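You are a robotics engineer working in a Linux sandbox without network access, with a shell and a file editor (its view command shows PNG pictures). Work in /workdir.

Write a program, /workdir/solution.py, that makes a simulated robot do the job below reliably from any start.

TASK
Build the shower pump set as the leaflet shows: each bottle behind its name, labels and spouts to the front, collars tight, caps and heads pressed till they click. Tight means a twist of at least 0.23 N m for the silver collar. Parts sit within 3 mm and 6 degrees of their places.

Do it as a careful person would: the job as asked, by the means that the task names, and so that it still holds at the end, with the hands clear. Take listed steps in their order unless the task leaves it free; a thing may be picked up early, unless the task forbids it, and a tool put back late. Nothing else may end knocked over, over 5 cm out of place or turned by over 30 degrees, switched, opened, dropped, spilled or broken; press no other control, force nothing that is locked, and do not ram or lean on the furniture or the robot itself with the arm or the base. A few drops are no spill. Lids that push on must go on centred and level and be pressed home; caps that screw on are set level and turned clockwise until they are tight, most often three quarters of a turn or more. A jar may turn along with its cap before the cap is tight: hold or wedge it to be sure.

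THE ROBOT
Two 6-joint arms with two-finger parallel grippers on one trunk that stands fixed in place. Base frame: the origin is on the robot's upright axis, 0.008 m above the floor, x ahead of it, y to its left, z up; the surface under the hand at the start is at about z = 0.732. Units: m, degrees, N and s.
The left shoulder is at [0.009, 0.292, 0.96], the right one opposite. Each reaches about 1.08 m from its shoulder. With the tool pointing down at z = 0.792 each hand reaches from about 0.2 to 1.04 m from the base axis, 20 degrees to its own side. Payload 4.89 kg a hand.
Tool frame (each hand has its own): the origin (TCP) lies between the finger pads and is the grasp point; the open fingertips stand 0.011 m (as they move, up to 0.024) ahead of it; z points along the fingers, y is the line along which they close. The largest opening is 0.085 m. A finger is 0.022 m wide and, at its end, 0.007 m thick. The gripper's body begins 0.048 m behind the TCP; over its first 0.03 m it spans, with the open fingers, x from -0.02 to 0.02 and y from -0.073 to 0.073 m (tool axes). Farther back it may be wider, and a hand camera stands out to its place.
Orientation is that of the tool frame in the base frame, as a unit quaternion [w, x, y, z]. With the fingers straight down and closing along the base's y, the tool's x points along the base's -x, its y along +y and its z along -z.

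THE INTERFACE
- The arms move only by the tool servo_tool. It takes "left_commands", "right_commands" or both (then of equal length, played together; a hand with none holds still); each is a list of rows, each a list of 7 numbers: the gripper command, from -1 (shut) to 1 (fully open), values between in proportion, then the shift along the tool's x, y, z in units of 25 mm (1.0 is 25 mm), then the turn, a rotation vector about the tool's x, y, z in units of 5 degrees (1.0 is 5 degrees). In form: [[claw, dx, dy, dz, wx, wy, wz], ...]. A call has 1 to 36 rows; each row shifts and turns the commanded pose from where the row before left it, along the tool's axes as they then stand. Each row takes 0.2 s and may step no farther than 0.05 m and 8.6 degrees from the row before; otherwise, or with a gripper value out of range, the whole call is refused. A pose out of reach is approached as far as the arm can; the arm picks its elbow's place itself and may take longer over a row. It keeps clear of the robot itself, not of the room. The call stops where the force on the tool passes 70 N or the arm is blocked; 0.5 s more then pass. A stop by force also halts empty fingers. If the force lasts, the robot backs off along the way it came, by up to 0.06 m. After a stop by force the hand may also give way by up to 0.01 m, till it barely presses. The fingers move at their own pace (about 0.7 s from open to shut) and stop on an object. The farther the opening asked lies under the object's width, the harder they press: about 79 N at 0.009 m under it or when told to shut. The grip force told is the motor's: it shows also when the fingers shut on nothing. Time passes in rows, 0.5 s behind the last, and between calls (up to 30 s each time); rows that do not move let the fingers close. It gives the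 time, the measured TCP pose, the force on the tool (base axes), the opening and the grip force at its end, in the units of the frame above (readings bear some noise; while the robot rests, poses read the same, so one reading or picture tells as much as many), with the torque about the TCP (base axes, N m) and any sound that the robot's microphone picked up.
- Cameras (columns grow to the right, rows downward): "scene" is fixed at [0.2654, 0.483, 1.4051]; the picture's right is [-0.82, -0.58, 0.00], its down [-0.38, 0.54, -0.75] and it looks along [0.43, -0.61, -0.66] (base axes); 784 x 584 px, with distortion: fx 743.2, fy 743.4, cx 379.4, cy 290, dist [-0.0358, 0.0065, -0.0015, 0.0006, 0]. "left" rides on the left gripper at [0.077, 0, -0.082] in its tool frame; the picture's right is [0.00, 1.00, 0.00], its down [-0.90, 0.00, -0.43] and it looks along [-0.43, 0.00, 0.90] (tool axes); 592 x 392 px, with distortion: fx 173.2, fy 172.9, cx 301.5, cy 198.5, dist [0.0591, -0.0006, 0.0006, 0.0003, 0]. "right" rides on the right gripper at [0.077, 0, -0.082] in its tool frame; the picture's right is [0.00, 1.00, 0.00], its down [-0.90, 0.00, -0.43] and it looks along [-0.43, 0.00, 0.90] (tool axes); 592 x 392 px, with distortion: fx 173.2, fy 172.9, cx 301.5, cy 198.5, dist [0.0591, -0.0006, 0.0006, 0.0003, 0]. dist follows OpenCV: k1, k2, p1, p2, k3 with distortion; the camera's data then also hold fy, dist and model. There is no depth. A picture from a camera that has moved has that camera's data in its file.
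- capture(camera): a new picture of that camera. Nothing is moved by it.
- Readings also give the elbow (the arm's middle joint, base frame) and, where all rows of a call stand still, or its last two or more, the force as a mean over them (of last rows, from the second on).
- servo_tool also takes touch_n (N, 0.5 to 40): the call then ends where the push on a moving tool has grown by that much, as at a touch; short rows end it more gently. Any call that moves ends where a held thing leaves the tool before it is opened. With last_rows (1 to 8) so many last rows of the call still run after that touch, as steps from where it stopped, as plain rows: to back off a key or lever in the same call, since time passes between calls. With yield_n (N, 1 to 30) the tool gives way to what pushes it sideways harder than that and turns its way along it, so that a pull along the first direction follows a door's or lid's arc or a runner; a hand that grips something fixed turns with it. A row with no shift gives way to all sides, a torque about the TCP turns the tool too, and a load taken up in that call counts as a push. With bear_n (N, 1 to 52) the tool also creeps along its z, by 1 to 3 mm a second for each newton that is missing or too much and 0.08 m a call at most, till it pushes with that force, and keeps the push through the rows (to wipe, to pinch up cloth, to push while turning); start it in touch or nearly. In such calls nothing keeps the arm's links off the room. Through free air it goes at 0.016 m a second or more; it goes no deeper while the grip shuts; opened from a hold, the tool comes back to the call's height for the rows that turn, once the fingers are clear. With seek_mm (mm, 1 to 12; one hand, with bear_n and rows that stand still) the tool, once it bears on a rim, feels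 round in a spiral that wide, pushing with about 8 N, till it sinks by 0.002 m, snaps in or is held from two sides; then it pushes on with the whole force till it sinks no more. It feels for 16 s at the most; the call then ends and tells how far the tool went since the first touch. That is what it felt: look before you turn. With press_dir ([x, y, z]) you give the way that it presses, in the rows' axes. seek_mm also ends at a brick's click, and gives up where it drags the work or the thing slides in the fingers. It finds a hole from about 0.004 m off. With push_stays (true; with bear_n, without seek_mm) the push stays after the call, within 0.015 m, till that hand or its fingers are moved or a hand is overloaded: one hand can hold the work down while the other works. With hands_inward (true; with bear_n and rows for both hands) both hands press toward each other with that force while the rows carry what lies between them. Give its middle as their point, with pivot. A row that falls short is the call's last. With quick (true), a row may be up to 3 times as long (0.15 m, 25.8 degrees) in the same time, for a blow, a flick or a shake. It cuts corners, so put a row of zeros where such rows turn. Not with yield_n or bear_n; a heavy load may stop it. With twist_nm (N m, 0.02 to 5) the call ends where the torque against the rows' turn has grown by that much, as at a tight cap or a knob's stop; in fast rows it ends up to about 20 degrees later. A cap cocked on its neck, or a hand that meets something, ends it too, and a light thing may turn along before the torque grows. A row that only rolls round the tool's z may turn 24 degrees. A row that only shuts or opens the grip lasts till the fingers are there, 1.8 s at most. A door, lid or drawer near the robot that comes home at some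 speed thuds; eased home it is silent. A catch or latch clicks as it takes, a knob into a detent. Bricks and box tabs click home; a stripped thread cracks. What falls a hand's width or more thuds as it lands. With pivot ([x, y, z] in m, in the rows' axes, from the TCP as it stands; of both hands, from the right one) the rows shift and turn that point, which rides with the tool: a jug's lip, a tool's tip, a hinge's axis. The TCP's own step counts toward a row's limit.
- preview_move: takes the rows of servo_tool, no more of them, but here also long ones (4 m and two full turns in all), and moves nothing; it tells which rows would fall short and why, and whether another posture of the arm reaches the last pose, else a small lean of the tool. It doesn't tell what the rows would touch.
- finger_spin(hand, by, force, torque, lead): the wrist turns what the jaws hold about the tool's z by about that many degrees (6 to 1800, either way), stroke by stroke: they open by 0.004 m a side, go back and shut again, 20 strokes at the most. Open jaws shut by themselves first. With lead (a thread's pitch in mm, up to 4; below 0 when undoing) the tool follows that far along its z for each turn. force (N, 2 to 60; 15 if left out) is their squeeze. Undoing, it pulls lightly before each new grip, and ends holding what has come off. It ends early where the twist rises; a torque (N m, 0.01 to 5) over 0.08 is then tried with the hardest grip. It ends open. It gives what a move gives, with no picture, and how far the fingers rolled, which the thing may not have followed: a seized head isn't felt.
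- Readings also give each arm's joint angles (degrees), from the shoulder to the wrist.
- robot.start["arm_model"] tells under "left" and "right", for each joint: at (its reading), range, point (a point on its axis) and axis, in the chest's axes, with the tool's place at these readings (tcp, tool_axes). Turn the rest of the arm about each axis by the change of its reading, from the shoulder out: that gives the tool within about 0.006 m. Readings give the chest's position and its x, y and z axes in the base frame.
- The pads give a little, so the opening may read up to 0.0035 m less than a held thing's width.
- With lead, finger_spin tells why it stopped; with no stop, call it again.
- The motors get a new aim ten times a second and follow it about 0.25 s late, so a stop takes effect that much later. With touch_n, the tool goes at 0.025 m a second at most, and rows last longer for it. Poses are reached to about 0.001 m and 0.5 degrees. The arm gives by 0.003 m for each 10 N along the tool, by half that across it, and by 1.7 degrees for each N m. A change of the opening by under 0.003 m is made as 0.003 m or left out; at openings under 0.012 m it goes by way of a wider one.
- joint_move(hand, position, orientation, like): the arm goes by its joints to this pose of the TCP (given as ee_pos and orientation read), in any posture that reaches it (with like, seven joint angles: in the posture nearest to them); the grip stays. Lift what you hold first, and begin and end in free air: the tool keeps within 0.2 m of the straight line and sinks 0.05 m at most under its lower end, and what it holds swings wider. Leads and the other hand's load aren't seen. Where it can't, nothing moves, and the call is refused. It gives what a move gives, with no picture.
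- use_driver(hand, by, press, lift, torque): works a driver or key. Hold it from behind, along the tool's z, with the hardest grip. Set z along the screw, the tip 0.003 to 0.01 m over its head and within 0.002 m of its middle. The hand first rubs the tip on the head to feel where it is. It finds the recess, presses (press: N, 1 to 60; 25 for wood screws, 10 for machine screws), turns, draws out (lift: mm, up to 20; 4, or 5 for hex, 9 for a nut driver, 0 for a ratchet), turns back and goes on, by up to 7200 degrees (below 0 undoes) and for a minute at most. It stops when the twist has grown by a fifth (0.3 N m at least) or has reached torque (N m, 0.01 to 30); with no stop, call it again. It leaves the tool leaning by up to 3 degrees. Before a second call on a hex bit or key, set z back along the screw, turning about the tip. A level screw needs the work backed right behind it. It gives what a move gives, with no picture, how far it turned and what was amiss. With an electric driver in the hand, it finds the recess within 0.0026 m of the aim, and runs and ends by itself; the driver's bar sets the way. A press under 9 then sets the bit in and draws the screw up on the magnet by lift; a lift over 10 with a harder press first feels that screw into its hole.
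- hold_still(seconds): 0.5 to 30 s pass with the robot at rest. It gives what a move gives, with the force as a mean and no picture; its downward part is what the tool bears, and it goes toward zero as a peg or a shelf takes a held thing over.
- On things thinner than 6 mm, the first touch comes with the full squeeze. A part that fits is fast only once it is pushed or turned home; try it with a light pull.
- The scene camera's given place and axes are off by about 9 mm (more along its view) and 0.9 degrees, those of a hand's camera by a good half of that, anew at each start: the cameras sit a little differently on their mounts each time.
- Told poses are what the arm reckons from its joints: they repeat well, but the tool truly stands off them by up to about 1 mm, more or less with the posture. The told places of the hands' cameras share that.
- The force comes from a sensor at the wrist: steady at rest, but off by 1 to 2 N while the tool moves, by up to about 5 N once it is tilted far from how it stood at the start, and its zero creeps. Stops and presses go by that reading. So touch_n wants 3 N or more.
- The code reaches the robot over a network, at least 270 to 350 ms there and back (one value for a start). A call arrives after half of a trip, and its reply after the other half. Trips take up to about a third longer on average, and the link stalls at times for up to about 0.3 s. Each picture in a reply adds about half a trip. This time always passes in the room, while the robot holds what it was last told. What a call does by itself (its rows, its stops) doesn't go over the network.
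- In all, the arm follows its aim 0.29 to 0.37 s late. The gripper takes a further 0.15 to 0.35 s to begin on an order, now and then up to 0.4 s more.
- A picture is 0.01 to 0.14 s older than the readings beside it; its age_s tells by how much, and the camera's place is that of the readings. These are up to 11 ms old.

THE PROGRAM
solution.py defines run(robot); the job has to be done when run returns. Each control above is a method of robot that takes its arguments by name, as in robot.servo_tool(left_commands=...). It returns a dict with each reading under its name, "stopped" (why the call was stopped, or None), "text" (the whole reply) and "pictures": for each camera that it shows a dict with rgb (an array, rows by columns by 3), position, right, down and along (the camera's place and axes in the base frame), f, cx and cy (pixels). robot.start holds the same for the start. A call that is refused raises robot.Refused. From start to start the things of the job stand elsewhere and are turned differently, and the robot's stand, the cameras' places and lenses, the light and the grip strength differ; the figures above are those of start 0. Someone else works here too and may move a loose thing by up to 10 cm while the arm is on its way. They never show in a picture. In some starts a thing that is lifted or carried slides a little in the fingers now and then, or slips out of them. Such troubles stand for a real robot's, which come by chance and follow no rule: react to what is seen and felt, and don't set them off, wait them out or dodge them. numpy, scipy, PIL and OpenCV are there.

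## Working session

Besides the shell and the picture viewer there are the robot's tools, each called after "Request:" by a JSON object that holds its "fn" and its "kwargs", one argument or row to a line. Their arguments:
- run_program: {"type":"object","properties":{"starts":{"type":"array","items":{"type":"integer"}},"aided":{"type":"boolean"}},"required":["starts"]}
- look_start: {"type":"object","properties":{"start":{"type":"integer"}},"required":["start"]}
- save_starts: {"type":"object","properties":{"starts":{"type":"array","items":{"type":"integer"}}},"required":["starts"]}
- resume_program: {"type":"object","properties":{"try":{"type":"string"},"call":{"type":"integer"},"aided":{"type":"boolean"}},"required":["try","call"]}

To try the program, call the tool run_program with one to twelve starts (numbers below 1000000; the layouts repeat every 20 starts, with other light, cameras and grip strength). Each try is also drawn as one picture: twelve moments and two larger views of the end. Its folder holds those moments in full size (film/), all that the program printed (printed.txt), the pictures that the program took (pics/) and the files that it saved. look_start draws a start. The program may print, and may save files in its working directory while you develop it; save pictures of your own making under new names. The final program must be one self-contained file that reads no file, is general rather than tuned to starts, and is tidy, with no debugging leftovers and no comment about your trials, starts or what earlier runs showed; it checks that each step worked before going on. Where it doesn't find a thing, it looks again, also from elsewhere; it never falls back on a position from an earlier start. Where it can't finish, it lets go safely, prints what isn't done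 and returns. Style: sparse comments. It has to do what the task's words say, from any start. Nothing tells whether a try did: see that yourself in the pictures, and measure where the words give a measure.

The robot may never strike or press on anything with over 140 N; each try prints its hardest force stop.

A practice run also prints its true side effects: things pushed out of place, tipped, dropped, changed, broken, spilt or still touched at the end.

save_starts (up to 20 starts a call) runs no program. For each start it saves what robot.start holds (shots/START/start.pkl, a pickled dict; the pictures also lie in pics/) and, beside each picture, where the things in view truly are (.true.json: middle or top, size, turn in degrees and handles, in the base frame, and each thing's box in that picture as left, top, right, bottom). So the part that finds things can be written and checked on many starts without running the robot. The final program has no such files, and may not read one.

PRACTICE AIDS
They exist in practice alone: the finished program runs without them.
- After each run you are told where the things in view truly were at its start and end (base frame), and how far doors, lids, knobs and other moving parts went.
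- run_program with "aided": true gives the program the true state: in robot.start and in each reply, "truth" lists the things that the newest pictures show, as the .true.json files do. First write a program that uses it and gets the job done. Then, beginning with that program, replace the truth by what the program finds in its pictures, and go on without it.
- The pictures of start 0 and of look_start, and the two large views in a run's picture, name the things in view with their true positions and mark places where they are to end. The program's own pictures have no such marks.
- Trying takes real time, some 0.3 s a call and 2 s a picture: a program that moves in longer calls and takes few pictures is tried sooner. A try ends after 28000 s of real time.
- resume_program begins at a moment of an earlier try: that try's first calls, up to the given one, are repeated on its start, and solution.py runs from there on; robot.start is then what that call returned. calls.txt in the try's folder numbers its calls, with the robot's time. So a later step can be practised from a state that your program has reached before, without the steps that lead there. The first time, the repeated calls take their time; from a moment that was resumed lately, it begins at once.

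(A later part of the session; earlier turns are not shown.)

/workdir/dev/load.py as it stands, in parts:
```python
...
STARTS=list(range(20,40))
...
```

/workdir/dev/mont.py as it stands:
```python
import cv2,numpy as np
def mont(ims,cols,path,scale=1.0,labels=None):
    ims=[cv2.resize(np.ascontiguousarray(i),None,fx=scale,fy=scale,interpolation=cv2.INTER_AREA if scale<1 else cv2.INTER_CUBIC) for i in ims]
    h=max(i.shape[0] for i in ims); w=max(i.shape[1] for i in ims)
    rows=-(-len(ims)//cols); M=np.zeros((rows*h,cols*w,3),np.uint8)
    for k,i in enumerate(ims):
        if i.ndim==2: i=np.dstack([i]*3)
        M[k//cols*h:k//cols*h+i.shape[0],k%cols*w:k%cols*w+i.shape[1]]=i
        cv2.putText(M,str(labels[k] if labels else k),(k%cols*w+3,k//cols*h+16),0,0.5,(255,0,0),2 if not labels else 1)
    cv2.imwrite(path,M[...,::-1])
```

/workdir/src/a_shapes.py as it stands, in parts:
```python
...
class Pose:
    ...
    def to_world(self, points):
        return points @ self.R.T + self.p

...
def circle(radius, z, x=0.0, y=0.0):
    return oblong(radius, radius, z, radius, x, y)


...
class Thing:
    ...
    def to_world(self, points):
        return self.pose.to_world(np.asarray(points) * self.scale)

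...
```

```bash
cd /workdir && cat dev/load.py dev/t_det.py
```

```text
import glob,pickle,sys,types,numpy as np,cv2,time
sys.path.insert(0,'/workdir/dev')
from mont import mont
src=''.join(open(f).read() for f in sorted(glob.glob('/workdir/src/[a-z]_*.py')))
open('/workdir/dev/sol.py','w').write(src)
import sol
from sol import *
STARTS=list(range(20,40))
def pics(s): return pickle.load(open(glob.glob(f'/workdir/runs/01[57]_start{s}/pics.pkl')[0],'rb'))
def views(P,mounts=None,gap=.085):
    mounts=mounts or {h:np.zeros(6) for h in SIDES}
    V=[View(p,mounts[p['cam']],Pose(*p['pose']),p.get('gap',gap)) for p in P]
    for v,p in zip(V,P): v.hand=p['cam']
    return V,mounts
KIND={'pump stand':'stand','black drip tray':'tray','drip grate':'grate','white pump':'pump','bamboo top plate':'plate','silver collar':'collar','black pump head':'head','post cap':'cap'}
def true_things(P):
    T=[]
    for p in P:
        for t in p['truth']:
            if 'centre' in t and not any(u['name']==t['name'] and np.linalg.norm(np.subtract(u['centre'],t['centre']))<.004 for u in T): T.append(t)
    return T
def as_things(T,s=None):
    st=[t for t in T if t['name']=='pump stand']
    if s is None: s=(st[0]['size'][0]+st[0]['size'][1])/.382
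    out=[]
    for t in T:
        k='bottle' if 'bottle' in t['name'] else KIND.get(t['name'])
        if not k: continue
        R=turn(t['yaw']); p=np.array([*t['centre'][:2],t['foot_top_z'][0]])
        if k=='head': p+=R[:,1]*.018*s
        if k=='pump': p[2]+=.11*s
        th=Thing(k,Pose(p,R),s); th.name=t['name']; out.append(th)
    return out,s,(st[0]['foot_top_z'][0] if st else None)
def overlay(v,things,k=2,crop=None,others=None):
    im=cv2.resize(v.rgb,None,fx=k,fy=k,interpolation=cv2.INTER_CUBIC)
    for t in things:
        m=match(t,v,things if others is None else others)
        if not len(m.points): continue
        good=(m.trust*np.exp(-.5*m.peaks**2)).max(1)>.4
        for (x,y),g in zip((v.project(m.points)+.5)*k-.5,good): cv2.circle(im,(int(x*16),int(y*16)),10 if k<4 else 16,(0,255,0) if g else (255,0,0),-1,cv2.LINE_AA,4)
    if crop is not None:
        c,r=crop; x,y=((v.project(c)+.5)*k).astype(int); r*=k
        im=cv2.getRectSubPix(im,(2*r,2*r),(float(x)-.5,float(y)-.5))
    return im
def truth_cal(V,M,th,free=.5,rounds=(50,1,0,0)):
    n=len(th); sl=np.r_[np.tile(spread(free,free,0,0,0,free),n),np.tile(spread(4,4,4,.4,.4,.4),2),.002]; tot=np.zeros(len(sl))
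    for search in rounds:
        ms=[];J=[]
        for v in V:
            v.__dict__.pop('open_area',None)
            for i,t in enumerate(th):
                m=match(t,v,th); r=np.zeros((len(m.points),len(sl))); r[:,6*i:6*i+6]=m.rates(t.pose); k=6*n+6*(v.hand=='right')
                r[:,k:k+6]=-m.rates(v.camera); r[:,-1]=(m.pull*(m.points-t.pose.p)).sum(1); ms.append(m);J.append(r)
        st=settle(ms,np.vstack(J)*sl,tot,min(search,1)); tot+=st; st=st*sl
        for i,t in enumerate(th): t.pose=t.pose.nudged(st[6*i:6*i+6]); t.scale*=1+st[-1]
        M['left']+=st[6*n:6*n+6];M['right']+=st[6*n+6:-1]
    return sum(m.hits for m in ms)/sum(m.weight.sum() for m in ms)
def geo0():
    P=pickle.load(open('/workdir/dev/geo0.pkl','rb'))[:33]; M,T=pickle.load(open('/workdir/dev/fit0.pkl','rb')); V,M=views(P,M)
    return [v for i,v in enumerate(V) if i not in(17,29,30)],M,[Thing(k,Pose(p,R),s) for k,p,R,s in T]
def rect(v,t,o,ex,ey,x0,x1,y0,y1,res,tick=10):
    xs=np.arange(x0,x1,res); ys=np.arange(y1,y0,-res)
    X=t.to_world((np.array(o)+xs[None,:,None]*np.array(ex)+ys[:,None,None]*np.array(ey))*MM)
    im=cv2.remap(v.rgb,v.project(X).astype('f'),None,cv2.INTER_CUBIC); im=(255*(im/255.)**.75).astype(np.uint8)
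    for a in range(int(np.ceil(x0/tick))*tick,int(x1),tick):
        x=int(round((a-x0)/res)); im[::6,x:x+1]=(255,0,255); cv2.putText(im,str(a),(x,im.shape[0]-3),0,.33,(255,255,0))
    for a in range(int(np.ceil(y0/tick))*tick,int(y1),tick):
        y=int(round((y1-a)/res)); im[y:y+1,::6]=(255,0,255); cv2.putText(im,str(a),(0,y),0,.33,(255,255,0))
    return im
def side(v,t,r,z0,z1,res,o=(0,0,0),tick=10):
    d=t.to_local(v.camera.p)-np.array(o)*MM; return rect(v,t,o,unit(np.array([-d[1],d[0],0])),UP,-r,r,z0,z1,res,tick)
from load import *
C=pickle.load(open('dev/cal.pkl','rb')); OUT={}
def one(s):
    V,M=views(pics(s)[:12]); t0=time.time(); T=[Thing(k,Pose(p,R),sc) for k,p,R,sc,_ in C[s][1]]
    for h in SIDES: fit_mount([v for v in V if v.hand==h],spread(3,3,3,.4,.4,.4))
    O=Overhead(V,(.25,1.1,-.7,.55)); z=max(np.arange(.72,.78,.004),key=lambda z:(abs(O.edges(z))**4).sum())-.009
    sc=max(np.arange(.88,1.13,.02),key=lambda sc:sum(O.search(Thing(k,Pose(z*UP),sc),1)[0][0] for k in('plate','tray')))
    line=f'{s} ds {sc/T[0].scale-1:.3f} dz {(z-T[0].pose.p[2])*1e3:.0f}|'; known=[]
    for k,n in(('stand',1),('plate',1),('grate',1),('tray',1),('rack',1),('bottle',3),('head',3),('collar',3),('cap',2)):
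        if k=='rack':
            z=calibrate(known,V,z); sc=known[0].scale; O.levels.clear()
        c=candidates(k,Pose(z*UP),sc,O,known,n+4); got=0; line+=f' {k}'
        for sh,t in c:
            if any(t.overlaps(o) for o in known): continue
            e=min([np.linalg.norm((u.pose.p-t.pose.p)[:2]) for u in T if u.kind==k.replace('rack','pump')]or[0])
            line+=f' {"/" if got==n else ""}{t.top*100:.0f},{sh*100:.0f}{"!" if (e>.003)==(got<n) and k!="cap" else ""}'
            if got==n: break
            known.append(t); got+=1
    z=calibrate(known,V,z)
    print(line,f'| {known[0].scale/T[0].scale-1:.4f} {(z-T[0].pose.p[2])*1e3:.1f} {time.time()-t0:.0f}s',flush=True)
    return M,[(t.kind,t.pose.p,t.pose.R,t.scale) for t in known],z
if __name__=='__main__':
    import multiprocessing as mp; cv2.setNumThreads(1)
    pickle.dump(dict(zip(STARTS,mp.Pool(2).map(one,STARTS,1))),open('dev/det.pkl','wb'))
```

```bash
cd /workdir && cat dev/lib0.py dev/phys2.py && cat solution.py
```

```text
import numpy as np, pickle, time
from scipy.spatial.transform import Rotation as Rot
def down(yaw=0.0, pitch=0.0):
    return (Rot.from_euler('z',yaw,degrees=True)*Rot.from_euler('y',180-pitch,degrees=True)).as_matrix()
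class Bot:
    def __init__(s,robot):
        s.r=robot; s.last=robot.start; s.claw={'left':1.0,'right':1.0}; s.pics=[]
    def pose(s,h):
        q=s.last[h+'_orientation']
        return np.array(s.last[h+'_ee_pos']),Rot.from_quat([q[1],q[2],q[3],q[0]]).as_matrix()
    def rows(s,h,p,R,step=0.045,turn=8.0):
        p0,R0=s.pose(h)
        rv=Rot.from_matrix(R0.T@R).as_rotvec()
        n=max(1,int(np.ceil(np.linalg.norm(p-p0)/step)),int(np.ceil(np.degrees(np.linalg.norm(rv))/turn)))
        out=[]
        for i in range(n):
            Ri=R0@Rot.from_rotvec(rv*i/n).as_matrix()
            out.append([s.claw[h]]+list(Ri.T@(p-p0)/n/0.025)+list(np.degrees(rv)/n/5))
        return [[float(v) for v in r] for r in out]
    def servo(s,h,rows,**kw):
        for i in range(0,len(rows),36):
            s.last=s.r.servo_tool(**{h+'_commands':rows[i:i+36]},**kw)
            if s.last['stopped']: print('STOP',s.last['stopped']); break
        return s.last
    def move(s,h,p,R=None,step=0.045,**kw):
        if R is None: R=s.pose(h)[1]
        return s.servo(h,s.rows(h,np.array(p,float),R,step),**kw)
    def grip(s,h,gap):
        s.claw[h]=float(np.clip(gap/0.085*2-1,-1,1))
        return s.servo(h,[[s.claw[h],0,0,0,0,0,0]])
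    def snap(s,c,tag=''):
        r=s.r.capture(camera=c)
        p=dict(r['pictures'][c]); p['tag']=tag; p['cam']=c; p['truth']=r.get('truth')
        if c!='scene': p['pose']=s.pose(c)
        s.pics.append(p); return p
    def save(s): pickle.dump(s.pics,open('pics.pkl','wb'))
    def show(s,h,tag=''):
        l=s.last
        print(tag,'t',l['t'],'p',l[h+'_ee_pos'],'F',l[h+'_contact_force'],'T',l[h+'_ft_torque'],'gap',l[h+'_finger_gap'],l[h+'_finger_force'],'|',' / '.join(x for x in l['text'].split('\n') if not x.startswith(('left_','right_','chest','t:'))))
def tip(g): return 0.024-0.05715+np.sqrt(0.05715**2-(g/2-0.0058)**2)
class Bot2(Bot):
    def __init__(s,robot):
        super().__init__(robot); s.cmd={h:s.pose(h) for h in ('left','right')}
        for h in s.cmd:
            g=s.last[h+'_finger_gap']-(0.004 if s.last[h+'_finger_force']>5 else 0); s.claw[h]=float(np.clip(g/0.085*2-1,-1,1))
    def rows(s,h,p,R,step=0.045,turn=8.0,keep=False):
        p0,R0=s.pose(h)
        if keep: R=R0
        rv=Rot.from_matrix(R0.T@R).as_rotvec()
        n=max(1,int(np.ceil(np.linalg.norm(p-p0)/step)),int(np.ceil(np.degrees(np.linalg.norm(rv))/turn)))
        return [[float(v) for v in [s.claw[h]]+list((R0@Rot.from_rotvec(rv*i/n).as_matrix()).T@(p-p0)/n/0.025)+list(np.degrees(rv)/n/5)] for i in range(n)]
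    def move(s,h,p,R=None,step=0.045,**kw):
        keep=R is None
        if R is None: R=s.cmd[h][1]
        p=np.array(p,float); r=s.servo(h,s.rows(h,p,R,step,keep=keep),**kw)
        if r['stopped'] and 'limit' in r['stopped'] or 'out of reach' in r['text']: raise Exception(r['text'])
        s.cmd[h]=(s.pose(h)[0] if r['stopped'] else p,R); return r
    def servo(s,h,rows,**kw):
        for i in range(0,len(rows),36):
            s.last=s.r.servo_tool(**{h+'_commands':rows[i:i+36]},**kw)
            if s.last['stopped']: break
        return s.last
    def fine(s,h,p,R,reach=0.02):
        p=np.array(p,float); s.move(h,p,R)
        for i in range(6):
            q,Q=s.pose(h); e=p+R[:,2]*reach-q-Q[:,2]*reach
            if np.linalg.norm(e[:2])<0.0004 and abs(e[2])<0.0008: break
            s.move(h,q+0.8*e)
    def bear(s,h,n,rows=2,**kw):
        s.servo(h,[[s.claw[h],0,0,0,0,0,0]]*rows,bear_n=n,**kw); s.cmd[h]=(s.pose(h)[0],s.cmd[h][1])
    def up(s,h,z): s.move(h,[*s.pose(h)[0][:2],z],step=0.02)
    def show(s,h,tag=''):
        l=s.last
        print(tag,'t',l['t'],'p',l[h+'_ee_pos'],'F',l[h+'_contact_force'],'T',l[h+'_ft_torque'],'gap',l[h+'_finger_gap'],l[h+'_finger_force'],'|',' / '.join(x for x in l['text'].split('\n') if not x.startswith(('left_','right_','chest','t:')) and 'joints allow' not in x).replace("; the commanded pose now lies on the row's line, as far along as the tool got",''))
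import numpy as np, pickle, time
from scipy.spatial.transform import Rotation as Rot
def down(yaw=0.0, pitch=0.0):
    return (Rot.from_euler('z',yaw,degrees=True)*Rot.from_euler('y',180-pitch,degrees=True)).as_matrix()
class Bot:
    def __init__(s,robot):
        s.r=robot; s.last=robot.start; s.claw={'left':1.0,'right':1.0}; s.pics=[]
    def pose(s,h):
        q=s.last[h+'_orientation']
        return np.array(s.last[h+'_ee_pos']),Rot.from_quat([q[1],q[2],q[3],q[0]]).as_matrix()
    def rows(s,h,p,R,step=0.045,turn=8.0):
        p0,R0=s.pose(h)
        rv=Rot.from_matrix(R0.T@R).as_rotvec()
        n=max(1,int(np.ceil(np.linalg.norm(p-p0)/step)),int(np.ceil(np.degrees(np.linalg.norm(rv))/turn)))
        out=[]
        for i in range(n):
            Ri=R0@Rot.from_rotvec(rv*i/n).as_matrix()
            out.append([s.claw[h]]+list(Ri.T@(p-p0)/n/0.025)+list(np.degrees(rv)/n/5))
        return [[float(v) for v in r] for r in out]
    def servo(s,h,rows,**kw):
        for i in range(0,len(rows),36):
            s.last=s.r.servo_tool(**{h+'_commands':rows[i:i+36]},**kw)
            if s.last['stopped']: print('STOP',s.last['stopped']); break
        return s.last
    def move(s,h,p,R=None,step=0.045,**kw):
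        if R is None: R=s.pose(h)[1]
        return s.servo(h,s.rows(h,np.array(p,float),R,step),**kw)
    def grip(s,h,gap):
        s.claw[h]=float(np.clip(gap/0.085*2-1,-1,1))
        return s.servo(h,[[s.claw[h],0,0,0,0,0,0]])
    def snap(s,c,tag=''):
        r=s.r.capture(camera=c)
        p=dict(r['pictures'][c]); p['tag']=tag; p['cam']=c; p['truth']=r.get('truth')
        if c!='scene': p['pose']=s.pose(c)
        s.pics.append(p); return p
    def save(s): pickle.dump(s.pics,open('pics.pkl','wb'))
    def show(s,h,tag=''):
        l=s.last
        print(tag,'t',l['t'],'p',l[h+'_ee_pos'],'F',l[h+'_contact_force'],'T',l[h+'_ft_torque'],'gap',l[h+'_finger_gap'],l[h+'_finger_force'],'|',' / '.join(x for x in l['text'].split('\n') if not x.startswith(('left_','right_','chest','t:'))))
def tip(g): return 0.024-0.05715+np.sqrt(0.05715**2-(g/2-0.0058)**2)
class Bot2(Bot):
    def __init__(s,robot):
        super().__init__(robot); s.cmd={h:s.pose(h) for h in ('left','right')}
        for h in s.cmd:
            g=s.last[h+'_finger_gap']-(0.004 if s.last[h+'_finger_force']>5 else 0); s.claw[h]=float(np.clip(g/0.085*2-1,-1,1))
    def rows(s,h,p,R,step=0.045,turn=8.0,keep=False):
        p0,R0=s.pose(h)
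        if keep: R=R0
        rv=Rot.from_matrix(R0.T@R).as_rotvec()
        n=max(1,int(np.ceil(np.linalg.norm(p-p0)/step)),int(np.ceil(np.degrees(np.linalg.norm(rv))/turn)))
        return [[float(v) for v in [s.claw[h]]+list((R0@Rot.from_rotvec(rv*i/n).as_matrix()).T@(p-p0)/n/0.025)+list(np.degrees(rv)/n/5)] for i in range(n)]
    def move(s,h,p,R=None,step=0.045,**kw):
        keep=R is None
        if R is None: R=s.cmd[h][1]
        p=np.array(p,float); r=s.servo(h,s.rows(h,p,R,step,keep=keep),**kw)
        if r['stopped'] and 'limit' in r['stopped'] or 'out of reach' in r['text']: raise Exception(r['text'])
        s.cmd[h]=(s.pose(h)[0] if r['stopped'] else p,R); return r
    def servo(s,h,rows,**kw):
        for i in range(0,len(rows),36):
            s.last=s.r.servo_tool(**{h+'_commands':rows[i:i+36]},**kw)
            if s.last['stopped']: break
        return s.last
    def fine(s,h,p,R,reach=0.02):
        p=np.array(p,float); s.move(h,p,R)
        for i in range(6):
            q,Q=s.pose(h); e=p+R[:,2]*reach-q-Q[:,2]*reach
            if np.linalg.norm(e[:2])<0.0004 and abs(e[2])<0.0008: break
            s.move(h,q+0.8*e)
    def bear(s,h,n,rows=2,**kw):
        s.servo(h,[[s.claw[h],0,0,0,0,0,0]]*rows,bear_n=n,**kw); s.cmd[h]=(s.pose(h)[0],s.cmd[h][1])
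    def up(s,h,z): s.move(h,[*s.pose(h)[0][:2],z],step=0.02)
    def show(s,h,tag=''):
        l=s.last
        print(tag,'t',l['t'],'p',l[h+'_ee_pos'],'F',l[h+'_contact_force'],'T',l[h+'_ft_torque'],'gap',l[h+'_finger_gap'],l[h+'_finger_force'],'|',' / '.join(x for x in l['text'].split('\n') if not x.startswith(('left_','right_','chest','t:')) and 'joints allow' not in x).replace("; the commanded pose now lies on the row's line, as far along as the tool got",''))
def run(robot):
    b=Bot2(robot); Z=0.7317; SY=-96.5; a=np.radians(SY)
    O=np.array([.683,-.176])
    def st(x,y): return O+np.array([x*np.cos(a)-y*np.sin(a),x*np.sin(a)+y*np.cos(a)])
    def pick(h,xy,yaw,w,zt,squeeze,lift,op=0.02):
        b.fine(h,[*xy,0.96],down(yaw)); b.grip(h,w+op)
        b.fine(h,[*xy,Z+zt+tip(w)],down(yaw)); b.grip(h,w-squeeze); b.show(h,'  grip')
        b.up(h,lift); pass
    def place(h,xy,yaw,w,zin,zend,reach,force=10,seek=4):
        b.move(h,[*xy,b.cmd[h][0][2]],down(yaw))
        b.fine(h,[*xy,Z+zin+tip(w)+0.005],down(yaw),reach); b.show(h,'  hover')
        print('  expect rim',round(Z+zin+tip(w),4),'seat',round(Z+zend+tip(w),4))
        b.move(h,[*b.pose(h)[0][:2],Z+zend+tip(w)-0.004],step=0.002,touch_n=5); b.show(h,'  touch')
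        if b.pose(h)[0][2]>Z+zend+tip(w)+0.0025:
            b.bear(h,force,seek_mm=seek); b.show(h,'  seek')
    def rel(h,w,z=0.99):
        b.grip(h,w+0.008); b.up(h,z)
    def rep(n):
        for t in robot.capture(camera=h)['truth']:
            if n in t['name'] or 'stand' in t['name']:
                d=np.array(t['centre'][:2])-O; print('   ',t['name'],(np.array([d@[np.cos(a),np.sin(a)],d@[-np.sin(a),np.cos(a)]])*1e3).round(1),t['yaw'],t['tilt'],t['foot_top_z'])
    PL=lambda:b.move('left',[0.45,0.4,1.1],down()); PR=lambda:b.move('right',[0.45,-0.55,1.1],down())
    O[:]=[.520,-.180]; PR(); h='left'
    def yaw(): R=b.pose(h)[1]; return round(np.degrees(np.arctan2(-R[0,1],R[1,1])),1)
    for k,(xy,x) in enumerate((([.696,.016],-.0628),([.644,.051],0),([.672,.12],.0628))):
        print('collar'); pick(h,xy,0,.032,.004,.006,.96); b.snap(h)
        b.fine(h,[*st(x,.0345),.97],down(60)); b.snap(h)
        b.fine(h,[*st(x,.0345+[0,.001,0][k]),.945],down(130 if k<2 else 0))
        b.move(h,[*b.pose(h)[0][:2],.88],step=.002,touch_n=4); b.show(h,'  touch')
        b.bear(h,10,3); b.show(h,'  bear')
        if k==2:
            for i in range(1):
                b.last=robot.finger_spin(hand=h,by=1500,force=40,torque=0.3,lead=3); b.show(h,'  spin')
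            b.claw[h]=0
        else:
          done=False
          for j in range(6):
            b.grip(h,0.022)
            b.servo(h,[[b.claw[h],0,0,0,0,0,2]]*32,bear_n=10,twist_nm=[.15,.3][k]); b.show(h,f'  turn {yaw()}')
            if b.last['stopped']:
                b.last=robot.hold_still(seconds=.5); b.show(h,'  hold')
                if k==0:
                  for i in range(8):
                    b.servo(h,[[b.claw[h],0,0,0,0,0,.4]]*2,bear_n=10); b.show(h,f'  more {yaw()}')
                    if abs(b.last[h+'_ft_torque'][2])>.5: break
                break
            b.move(h,b.pose(h)[0]+[0,0,.003]); b.show(h,'  relief')
            b.grip(h,.042); b.servo(h,[[b.claw[h],0,0,0,0,0,-4]]*16); b.show(h,'  back')
          b.last=robot.hold_still(seconds=.5); b.show(h,'  hold')
        rel(h,.034); rep('collar'); b.snap(h)
    PL(); h='right'
    for (px,py,yw),x in (((.567,-.339,-56),-.0628),((.543,-.393,-88),0),((.582,-.472,-129),.0628)):
        print('head'); pick(h,[px-.018*np.sin(np.radians(yw)),py+.018*np.cos(np.radians(yw))],yw+90,.022,.004,.007,.97); b.snap(h)
        b.fine(h,[*st(x,.0345),.98],down(SY+90)); b.snap(h)
        place(h,st(x,.0345),SY+90,.022,.182,.174,.028); b.bear(h,15,4); b.show(h,'  bear')
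        rel(h,.022,.97); b.grip(h,0); b.move(h,[*b.pose(h)[0][:2],.93],step=.002,touch_n=4); b.show(h,'  top'); b.bear(h,50,8); b.show(h,'  press'); b.up(h,1.0); b.snap(h)
    rep('head'); b.save()
import numpy as np, pickle, time
from scipy.spatial.transform import Rotation as Rot
def down(yaw=0.0, pitch=0.0):
    return (Rot.from_euler('z',yaw,degrees=True)*Rot.from_euler('y',180-pitch,degrees=True)).as_matrix()
class Bot:
    def __init__(s,robot):
        s.r=robot; s.last=robot.start; s.claw={'left':1.0,'right':1.0}; s.pics=[]
    def pose(s,h):
        q=s.last[h+'_orientation']
        return np.array(s.last[h+'_ee_pos']),Rot.from_quat([q[1],q[2],q[3],q[0]]).as_matrix()
    def rows(s,h,p,R,step=0.045,turn=8.0):
        p0,R0=s.pose(h)
        rv=Rot.from_matrix(R0.T@R).as_rotvec()
        n=max(1,int(np.ceil(np.linalg.norm(p-p0)/step)),int(np.ceil(np.degrees(np.linalg.norm(rv))/turn)))
        out=[]
        for i in range(n):
            Ri=R0@Rot.from_rotvec(rv*i/n).as_matrix()
            out.append([s.claw[h]]+list(Ri.T@(p-p0)/n/0.025)+list(np.degrees(rv)/n/5))
        return [[float(v) for v in r] for r in out]
    def servo(s,h,rows,**kw):
        for i in range(0,len(rows),36):
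            s.last=s.r.servo_tool(**{h+'_commands':rows[i:i+36]},**kw)
            if s.last['stopped']: print('STOP',s.last['stopped']); break
        return s.last
    def move(s,h,p,R=None,step=0.045,**kw):
        if R is None: R=s.pose(h)[1]
        return s.servo(h,s.rows(h,np.array(p,float),R,step),**kw)
    def grip(s,h,gap):
        s.claw[h]=float(np.clip(gap/0.085*2-1,-1,1))
        return s.servo(h,[[s.claw[h],0,0,0,0,0,0]])
    def snap(s,c,tag=''):
        r=s.r.capture(camera=c)
        p=dict(r['pictures'][c]); p['tag']=tag; p['cam']=c; p['truth']=r.get('truth')
        if c!='scene': p['pose']=s.pose(c)
        s.pics.append(p); return p
    def save(s): pickle.dump(s.pics,open('pics.pkl','wb'))
    def show(s,h,tag=''):
        l=s.last
        print(tag,'t',l['t'],'p',l[h+'_ee_pos'],'F',l[h+'_contact_force'],'T',l[h+'_ft_torque'],'gap',l[h+'_finger_gap'],l[h+'_finger_force'],'|',' / '.join(x for x in l['text'].split('\n') if not x.startswith(('left_','right_','chest','t:'))))
def tip(g): return 0.024-0.05715+np.sqrt(0.05715**2-(g/2-0.0058)**2)
class Bot2(Bot):
    def __init__(s,robot):
        super().__init__(robot); s.cmd={h:s.pose(h) for h in ('left','right')}
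        for h in s.cmd:
            g=s.last[h+'_finger_gap']-(0.004 if s.last[h+'_finger_force']>5 else 0); s.claw[h]=float(np.clip(g/0.085*2-1,-1,1))
    def rows(s,h,p,R,step=0.045,turn=8.0,keep=False):
        p0,R0=s.pose(h)
        if keep: R=R0
        rv=Rot.from_matrix(R0.T@R).as_rotvec()
        n=max(1,int(np.ceil(np.linalg.norm(p-p0)/step)),int(np.ceil(np.degrees(np.linalg.norm(rv))/turn)))
        return [[float(v) for v in [s.claw[h]]+list((R0@Rot.from_rotvec(rv*i/n).as_matrix()).T@(p-p0)/n/0.025)+list(np.degrees(rv)/n/5)] for i in range(n)]
    def move(s,h,p,R=None,step=0.045,**kw):
        keep=R is None
        if R is None: R=s.cmd[h][1]
        p=np.array(p,float); r=s.servo(h,s.rows(h,p,R,step,keep=keep),**kw)
        if r['stopped'] and 'limit' in r['stopped'] or 'out of reach' in r['text']: raise Exception(r['text'])
        s.cmd[h]=(s.pose(h)[0] if r['stopped'] else p,R); return r
    def servo(s,h,rows,**kw):
        for i in range(0,len(rows),36):
            s.last=s.r.servo_tool(**{h+'_commands':rows[i:i+36]},**kw)
            if s.last['stopped']: break
        return s.last
    def fine(s,h,p,R,reach=0.02):
        p=np.array(p,float); s.move(h,p,R)
        for i in range(6):
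            q,Q=s.pose(h); e=p+R[:,2]*reach-q-Q[:,2]*reach
            if np.linalg.norm(e[:2])<0.0004 and abs(e[2])<0.0008: break
            s.move(h,q+0.8*e)
    def bear(s,h,n,rows=2,**kw):
        s.servo(h,[[s.claw[h],0,0,0,0,0,0]]*rows,bear_n=n,**kw); s.cmd[h]=(s.pose(h)[0],s.cmd[h][1])
    def up(s,h,z): s.move(h,[*s.pose(h)[0][:2],z],step=0.02)
    def show(s,h,tag=''):
        l=s.last
        print(tag,'t',l['t'],'p',l[h+'_ee_pos'],'F',l[h+'_contact_force'],'T',l[h+'_ft_torque'],'gap',l[h+'_finger_gap'],l[h+'_finger_force'],'|',' / '.join(x for x in l['text'].split('\n') if not x.startswith(('left_','right_','chest','t:')) and 'joints allow' not in x).replace("; the commanded pose now lies on the row's line, as far along as the tool got",''))
def run(robot):
    b=Bot2(robot); t0=time.time(); log=open('log.txt','w')
    for x,y,yaw in ((.52,-.03,0),(.52,.14,80),(.76,.14,80),(.78,-.02,0),(.76,-.2,-80),(.52,-.2,-80)):
        L=b.rows('left',np.array([x,y+.22,1.02]),down(yaw)); R=b.rows('right',np.array([x,y-.22,1.02]),down(yaw)); n=max(len(L),len(R))+1; z=[[1,0,0,0,0,0,0]]
        b.last=robot.servo_tool(left_commands=L+z*(n-len(L)),right_commands=R+z*(n-len(R)))
        if b.last['stopped'] or 'out of reach' in b.last['text']: print(b.last['text'])
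        b.snap('left'); b.snap('right')
    b.save()
```

```bash
cd /workdir && cat dev/phys1.py dev/t1.py dev/mont.py; ls runs/015_start21 runs/014_start0
```

```text
import numpy as np, pickle, time
from scipy.spatial.transform import Rotation as Rot
def down(yaw=0.0, pitch=0.0):
    return (Rot.from_euler('z',yaw,degrees=True)*Rot.from_euler('y',180-pitch,degrees=True)).as_matrix()
class Bot:
    def __init__(s,robot):
        s.r=robot; s.last=robot.start; s.claw={'left':1.0,'right':1.0}; s.pics=[]
    def pose(s,h):
        q=s.last[h+'_orientation']
        return np.array(s.last[h+'_ee_pos']),Rot.from_quat([q[1],q[2],q[3],q[0]]).as_matrix()
    def rows(s,h,p,R,step=0.045,turn=8.0):
        p0,R0=s.pose(h)
        rv=Rot.from_matrix(R0.T@R).as_rotvec()
        n=max(1,int(np.ceil(np.linalg.norm(p-p0)/step)),int(np.ceil(np.degrees(np.linalg.norm(rv))/turn)))
        out=[]
        for i in range(n):
            Ri=R0@Rot.from_rotvec(rv*i/n).as_matrix()
            out.append([s.claw[h]]+list(Ri.T@(p-p0)/n/0.025)+list(np.degrees(rv)/n/5))
        return [[float(v) for v in r] for r in out]
    def servo(s,h,rows,**kw):
        for i in range(0,len(rows),36):
            s.last=s.r.servo_tool(**{h+'_commands':rows[i:i+36]},**kw)
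            if s.last['stopped']: print('STOP',s.last['stopped']); break
        return s.last
    def move(s,h,p,R=None,step=0.045,**kw):
        if R is None: R=s.pose(h)[1]
        return s.servo(h,s.rows(h,np.array(p,float),R,step),**kw)
    def grip(s,h,gap):
        s.claw[h]=float(np.clip(gap/0.085*2-1,-1,1))
        return s.servo(h,[[s.claw[h],0,0,0,0,0,0]])
    def snap(s,c,tag=''):
        r=s.r.capture(camera=c)
        p=dict(r['pictures'][c]); p['tag']=tag; p['cam']=c; p['truth']=r.get('truth')
        if c!='scene': p['pose']=s.pose(c)
        s.pics.append(p); return p
    def save(s): pickle.dump(s.pics,open('pics.pkl','wb'))
    def show(s,h,tag=''):
        l=s.last
        print(tag,'t',l['t'],'p',l[h+'_ee_pos'],'F',l[h+'_contact_force'],'T',l[h+'_ft_torque'],'gap',l[h+'_finger_gap'],l[h+'_finger_force'],'|',' / '.join(x for x in l['text'].split('\n') if not x.startswith(('left_','right_','chest','t:'))))
def tip(g): return 0.024-0.05715+np.sqrt(0.05715**2-(g/2-0.0058)**2)
class Bot2(Bot):
    def __init__(s,robot):
        super().__init__(robot); s.cmd={h:s.pose(h) for h in ('left','right')}
        for h in s.cmd:
            g=s.last[h+'_finger_gap']-(0.004 if s.last[h+'_finger_force']>5 else 0); s.claw[h]=float(np.clip(g/0.085*2-1,-1,1))
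    def rows(s,h,p,R,step=0.045,turn=8.0,keep=False):
        p0,R0=s.pose(h)
        if keep: R=R0
        rv=Rot.from_matrix(R0.T@R).as_rotvec()
        n=max(1,int(np.ceil(np.linalg.norm(p-p0)/step)),int(np.ceil(np.degrees(np.linalg.norm(rv))/turn)))
        return [[float(v) for v in [s.claw[h]]+list((R0@Rot.from_rotvec(rv*i/n).as_matrix()).T@(p-p0)/n/0.025)+list(np.degrees(rv)/n/5)] for i in range(n)]
    def move(s,h,p,R=None,step=0.045,**kw):
        keep=R is None
        if R is None: R=s.cmd[h][1]
        p=np.array(p,float); r=s.servo(h,s.rows(h,p,R,step,keep=keep),**kw)
        if r['stopped'] and 'limit' in r['stopped'] or 'out of reach' in r['text']: raise Exception(r['text'])
        s.cmd[h]=(s.pose(h)[0] if r['stopped'] else p,R); return r
    def servo(s,h,rows,**kw):
        for i in range(0,len(rows),36):
            s.last=s.r.servo_tool(**{h+'_commands':rows[i:i+36]},**kw)
            if s.last['stopped']: break
        return s.last
    def fine(s,h,p,R,reach=0.02):
        p=np.array(p,float); s.move(h,p,R)
        for i in range(6):
            q,Q=s.pose(h); e=p+R[:,2]*reach-q-Q[:,2]*reach
            if np.linalg.norm(e[:2])<0.0004 and abs(e[2])<0.0008: break
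            s.move(h,q+0.8*e)
    def bear(s,h,n,rows=2,**kw):
        s.servo(h,[[s.claw[h],0,0,0,0,0,0]]*rows,bear_n=n,**kw); s.cmd[h]=(s.pose(h)[0],s.cmd[h][1])
    def up(s,h,z): s.move(h,[*s.pose(h)[0][:2],z],step=0.02)
    def show(s,h,tag=''):
        l=s.last
        print(tag,'t',l['t'],'p',l[h+'_ee_pos'],'F',l[h+'_contact_force'],'T',l[h+'_ft_torque'],'gap',l[h+'_finger_gap'],l[h+'_finger_force'],'|',' / '.join(x for x in l['text'].split('\n') if not x.startswith(('left_','right_','chest','t:')) and 'joints allow' not in x).replace("; the commanded pose now lies on the row's line, as far along as the tool got",''))
def run(robot):
    b=Bot2(robot); Z=0.7317; SY=-96.5; a=np.radians(SY)
    O=np.array([.683,-.176])
    def st(x,y): return O+np.array([x*np.cos(a)-y*np.sin(a),x*np.sin(a)+y*np.cos(a)])
    def pick(h,xy,yaw,w,zt,squeeze,lift,op=0.02):
        b.fine(h,[*xy,0.96],down(yaw)); b.grip(h,w+op)
        b.fine(h,[*xy,Z+zt+tip(w)],down(yaw)); b.grip(h,w-squeeze); b.show(h,'  grip')
        b.up(h,lift); pass
    def place(h,xy,yaw,w,zin,zend,reach,force=10,seek=4):
        b.move(h,[*xy,b.cmd[h][0][2]],down(yaw))
        b.fine(h,[*xy,Z+zin+tip(w)+0.005],down(yaw),reach); b.show(h,'  hover')
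        print('  expect rim',round(Z+zin+tip(w),4),'seat',round(Z+zend+tip(w),4))
        b.move(h,[*b.pose(h)[0][:2],Z+zend+tip(w)-0.004],step=0.002,touch_n=5); b.show(h,'  touch')
        if b.pose(h)[0][2]>Z+zend+tip(w)+0.0025:
            b.bear(h,force,seek_mm=seek); b.show(h,'  seek')
    def rel(h,w,z=0.99):
        b.grip(h,w+0.008); b.up(h,z)
    def rep(n):
        for t in robot.capture(camera=h)['truth']:
            if n in t['name'] or 'stand' in t['name']:
                d=np.array(t['centre'][:2])-O; print('   ',t['name'],(np.array([d@[np.cos(a),np.sin(a)],d@[-np.sin(a),np.cos(a)]])*1e3).round(1),t['yaw'],t['tilt'],t['foot_top_z'])
    PL=lambda:b.move('left',[0.45,0.4,1.1],down()); PR=lambda:b.move('right',[0.45,-0.55,1.1],down())
    PL(); h='right'
    print('tray'); pick(h,[.54,-.152],-97,.043,.008,.003,0.95); place(h,st(0,-.0365),SY,.043,.026,.022,.03); rel(h,.043); rep('tray')
    print('grate'); pick(h,[.442,-.186],20,.013,.008,.005,0.95); place(h,st(0,-.0365),SY+90,.014,.039,.026,.03); rel(h,.013); rep('grate')
    print('stand'); pick(h,st(0,.0055),SY,.008,.019,.012,.815,.016); b.last=robot.hold_still(seconds=1); b.show(h,'  weight')
    O[:]=[.52,-.18]; b.fine(h,[*st(0,.0055),.81],down(SY)); b.fine(h,[*st(0,.0055),.785],down(SY)); b.move(h,[*st(0,.0055),.7755],step=.002); b.show(h); rel(h,.008); rep("tray"); t=robot.capture(camera=h)["truth"][0]; O[:]=t["centre"][:2]
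    PR(); h='left'
    for xy,yaw,x in (([.761,-.009],-94,0),([.76,.1],-128,.0628),([.758,.195],-87,-.0628)):
        print('bottle'); pick(h,xy,yaw+90,.024,.107,.005,1.03); place(h,st(x,.0345),SY+90,.024,.141,.121,.13); rel(h,.024)
    rep('bottle')
    print('plate'); pick(h,[.516,.093],-60,.047,.002,.006,0.93); place(h,st(0,.0345),SY,.047,.142,.120,.024); rel(h,.047); rep('plate')
    for h,xy,x in (('left',[.695,.171],-.1125),('right',[.505,-.511],.1125)):
        print('cap'); pick(h,xy,0,.018,.003,.009,0.93); place(h,st(x,.0345),SY+90,.018,.140,.129,.026); rel(h,.018,.92); b.grip(h,0); b.move(h,[*b.pose(h)[0][:2],.89],step=.002,touch_n=4); b.show(h,'  top'); b.bear(h,50,8); b.show(h,'  press'); b.up(h,.97); b.snap(h)
        if h=='left': PL()
    for xy,x in (([.736,-.392],-.0628),([.717,-.433],0),([.698,-.475],.0628)):
        print('pump'); pick(h,xy,-25,.014,.136,.004,1.04); place(h,st(x,.0345),SY+90,.014,.260,.148,.14); rel(h,.014); b.snap(h)
    rep('white pump')
    b.save()
from load import *
C=pickle.load(open('dev/cal.pkl','rb')); np.set_printoptions(linewidth=200)
A=[];H={}
for s in STARTS:
    M,T=C[s]; V,M=views(pics(s)[:12],M); th=[Thing(k,Pose(p,R),sc) for k,p,R,sc,_ in T]
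    for t,u in zip(th,T):
        if t.kind=='bottle': a,h=face_label(t,V,th); A.append(a); H.setdefault(u[-1],[]).append(h)
    for i,p in enumerate(NAME_TAGS):
        h=[h for v in V if (h:=tint(th[0],p,v,th)) is not None]
        if h: H.setdefault(i,[]).append(np.median(h,0))
A=np.array(A); print(np.sort(A[:,0]),np.sort(A[:,1:][np.isfinite(A[:,1:])])[[0,1,-5,-4,-3,-2,-1]],A[np.isnan(A[:,0])])
for k,h in H.items(): print(k,len(h),np.min(h,0).round(2),np.max(h,0).round(2))
V,M,th=geo0(); mont([rect(V[k],th[0],(0,-66,0),(1,0,0),UP,-130,130,-5,25,.25) for k in(8,11)],1,'pics/m.png')
import cv2,numpy as np
def mont(ims,cols,path,scale=1.0,labels=None):
    ims=[cv2.resize(np.ascontiguousarray(i),None,fx=scale,fy=scale,interpolation=cv2.INTER_AREA if scale<1 else cv2.INTER_CUBIC) for i in ims]
    h=max(i.shape[0] for i in ims); w=max(i.shape[1] for i in ims)
    rows=-(-len(ims)//cols); M=np.zeros((rows*h,cols*w,3),np.uint8)
    for k,i in enumerate(ims):
        if i.ndim==2: i=np.dstack([i]*3)
        M[k//cols*h:k//cols*h+i.shape[0],k%cols*w:k%cols*w+i.shape[1]]=i
        cv2.putText(M,str(labels[k] if labels else k),(k%cols*w+3,k//cols*h+16),0,0.5,(255,0,0),2 if not labels else 1)
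    cv2.imwrite(path,M[...,::-1])
runs/014_start0:
calls.txt
film
film.png
pics
pics.pkl
printed.txt
solution.py

runs/015_start21:
calls.txt
film
film.png
log.txt
pics
pics.pkl
printed.txt
solution.py
```

View /workdir/start0/pics/000_scene.png

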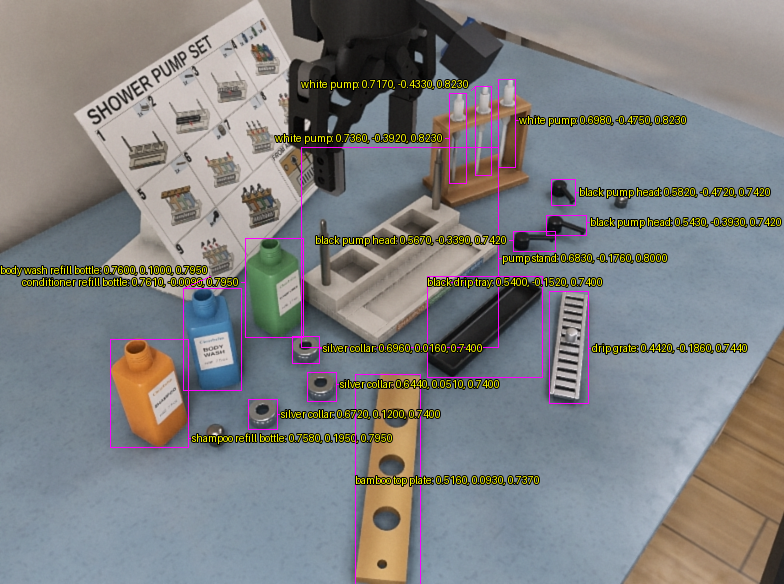

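```bash
cd /workdir && cat > dev/draw.py <<'E'
from load import *
COL=dict(stand=(150,150,150),tray=(0,0,0),grate=(90,90,160),bottle=(0,160,0),plate=(200,150,50),cap=(255,0,255),pump=(0,200,200),collar=(0,0,255),head=(255,0,0),rack=(160,80,0))
K=330
def px(p): return np.round(np.c_[(.62-np.atleast_2d(p)[:,1])*K,(1.05-np.atleast_2d(p)[:,0])*K]).astype(np.int32)
def draw(things):
    im=np.full((int(.85*K),int(1.35*K),3),255,np.uint8)
    for s in (1,-1):
        for r in(.85,.92): cv2.circle(im,tuple(map(int,px([.06,.42*s])[0])),int(r*K),(200,220,200) if s>0 else (220,200,200),1)
    for t in things:
        for pc in t.shape.pieces: cv2.polylines(im,[cv2.convexHull(px(t.to_world(pc)))],True,COL[t.kind],1,cv2.LINE_AA)
    return im
if __name__=='__main__':
    D=pickle.load(open('dev/det.pkl','rb'))
    mont([draw([Thing(k,Pose(p,R),sc) for k,p,R,sc in D[s][1]]) for s in STARTS],4,'pics/m.png',labels=STARTS)
E
python dev/draw.py
```

```text
(no output)
```

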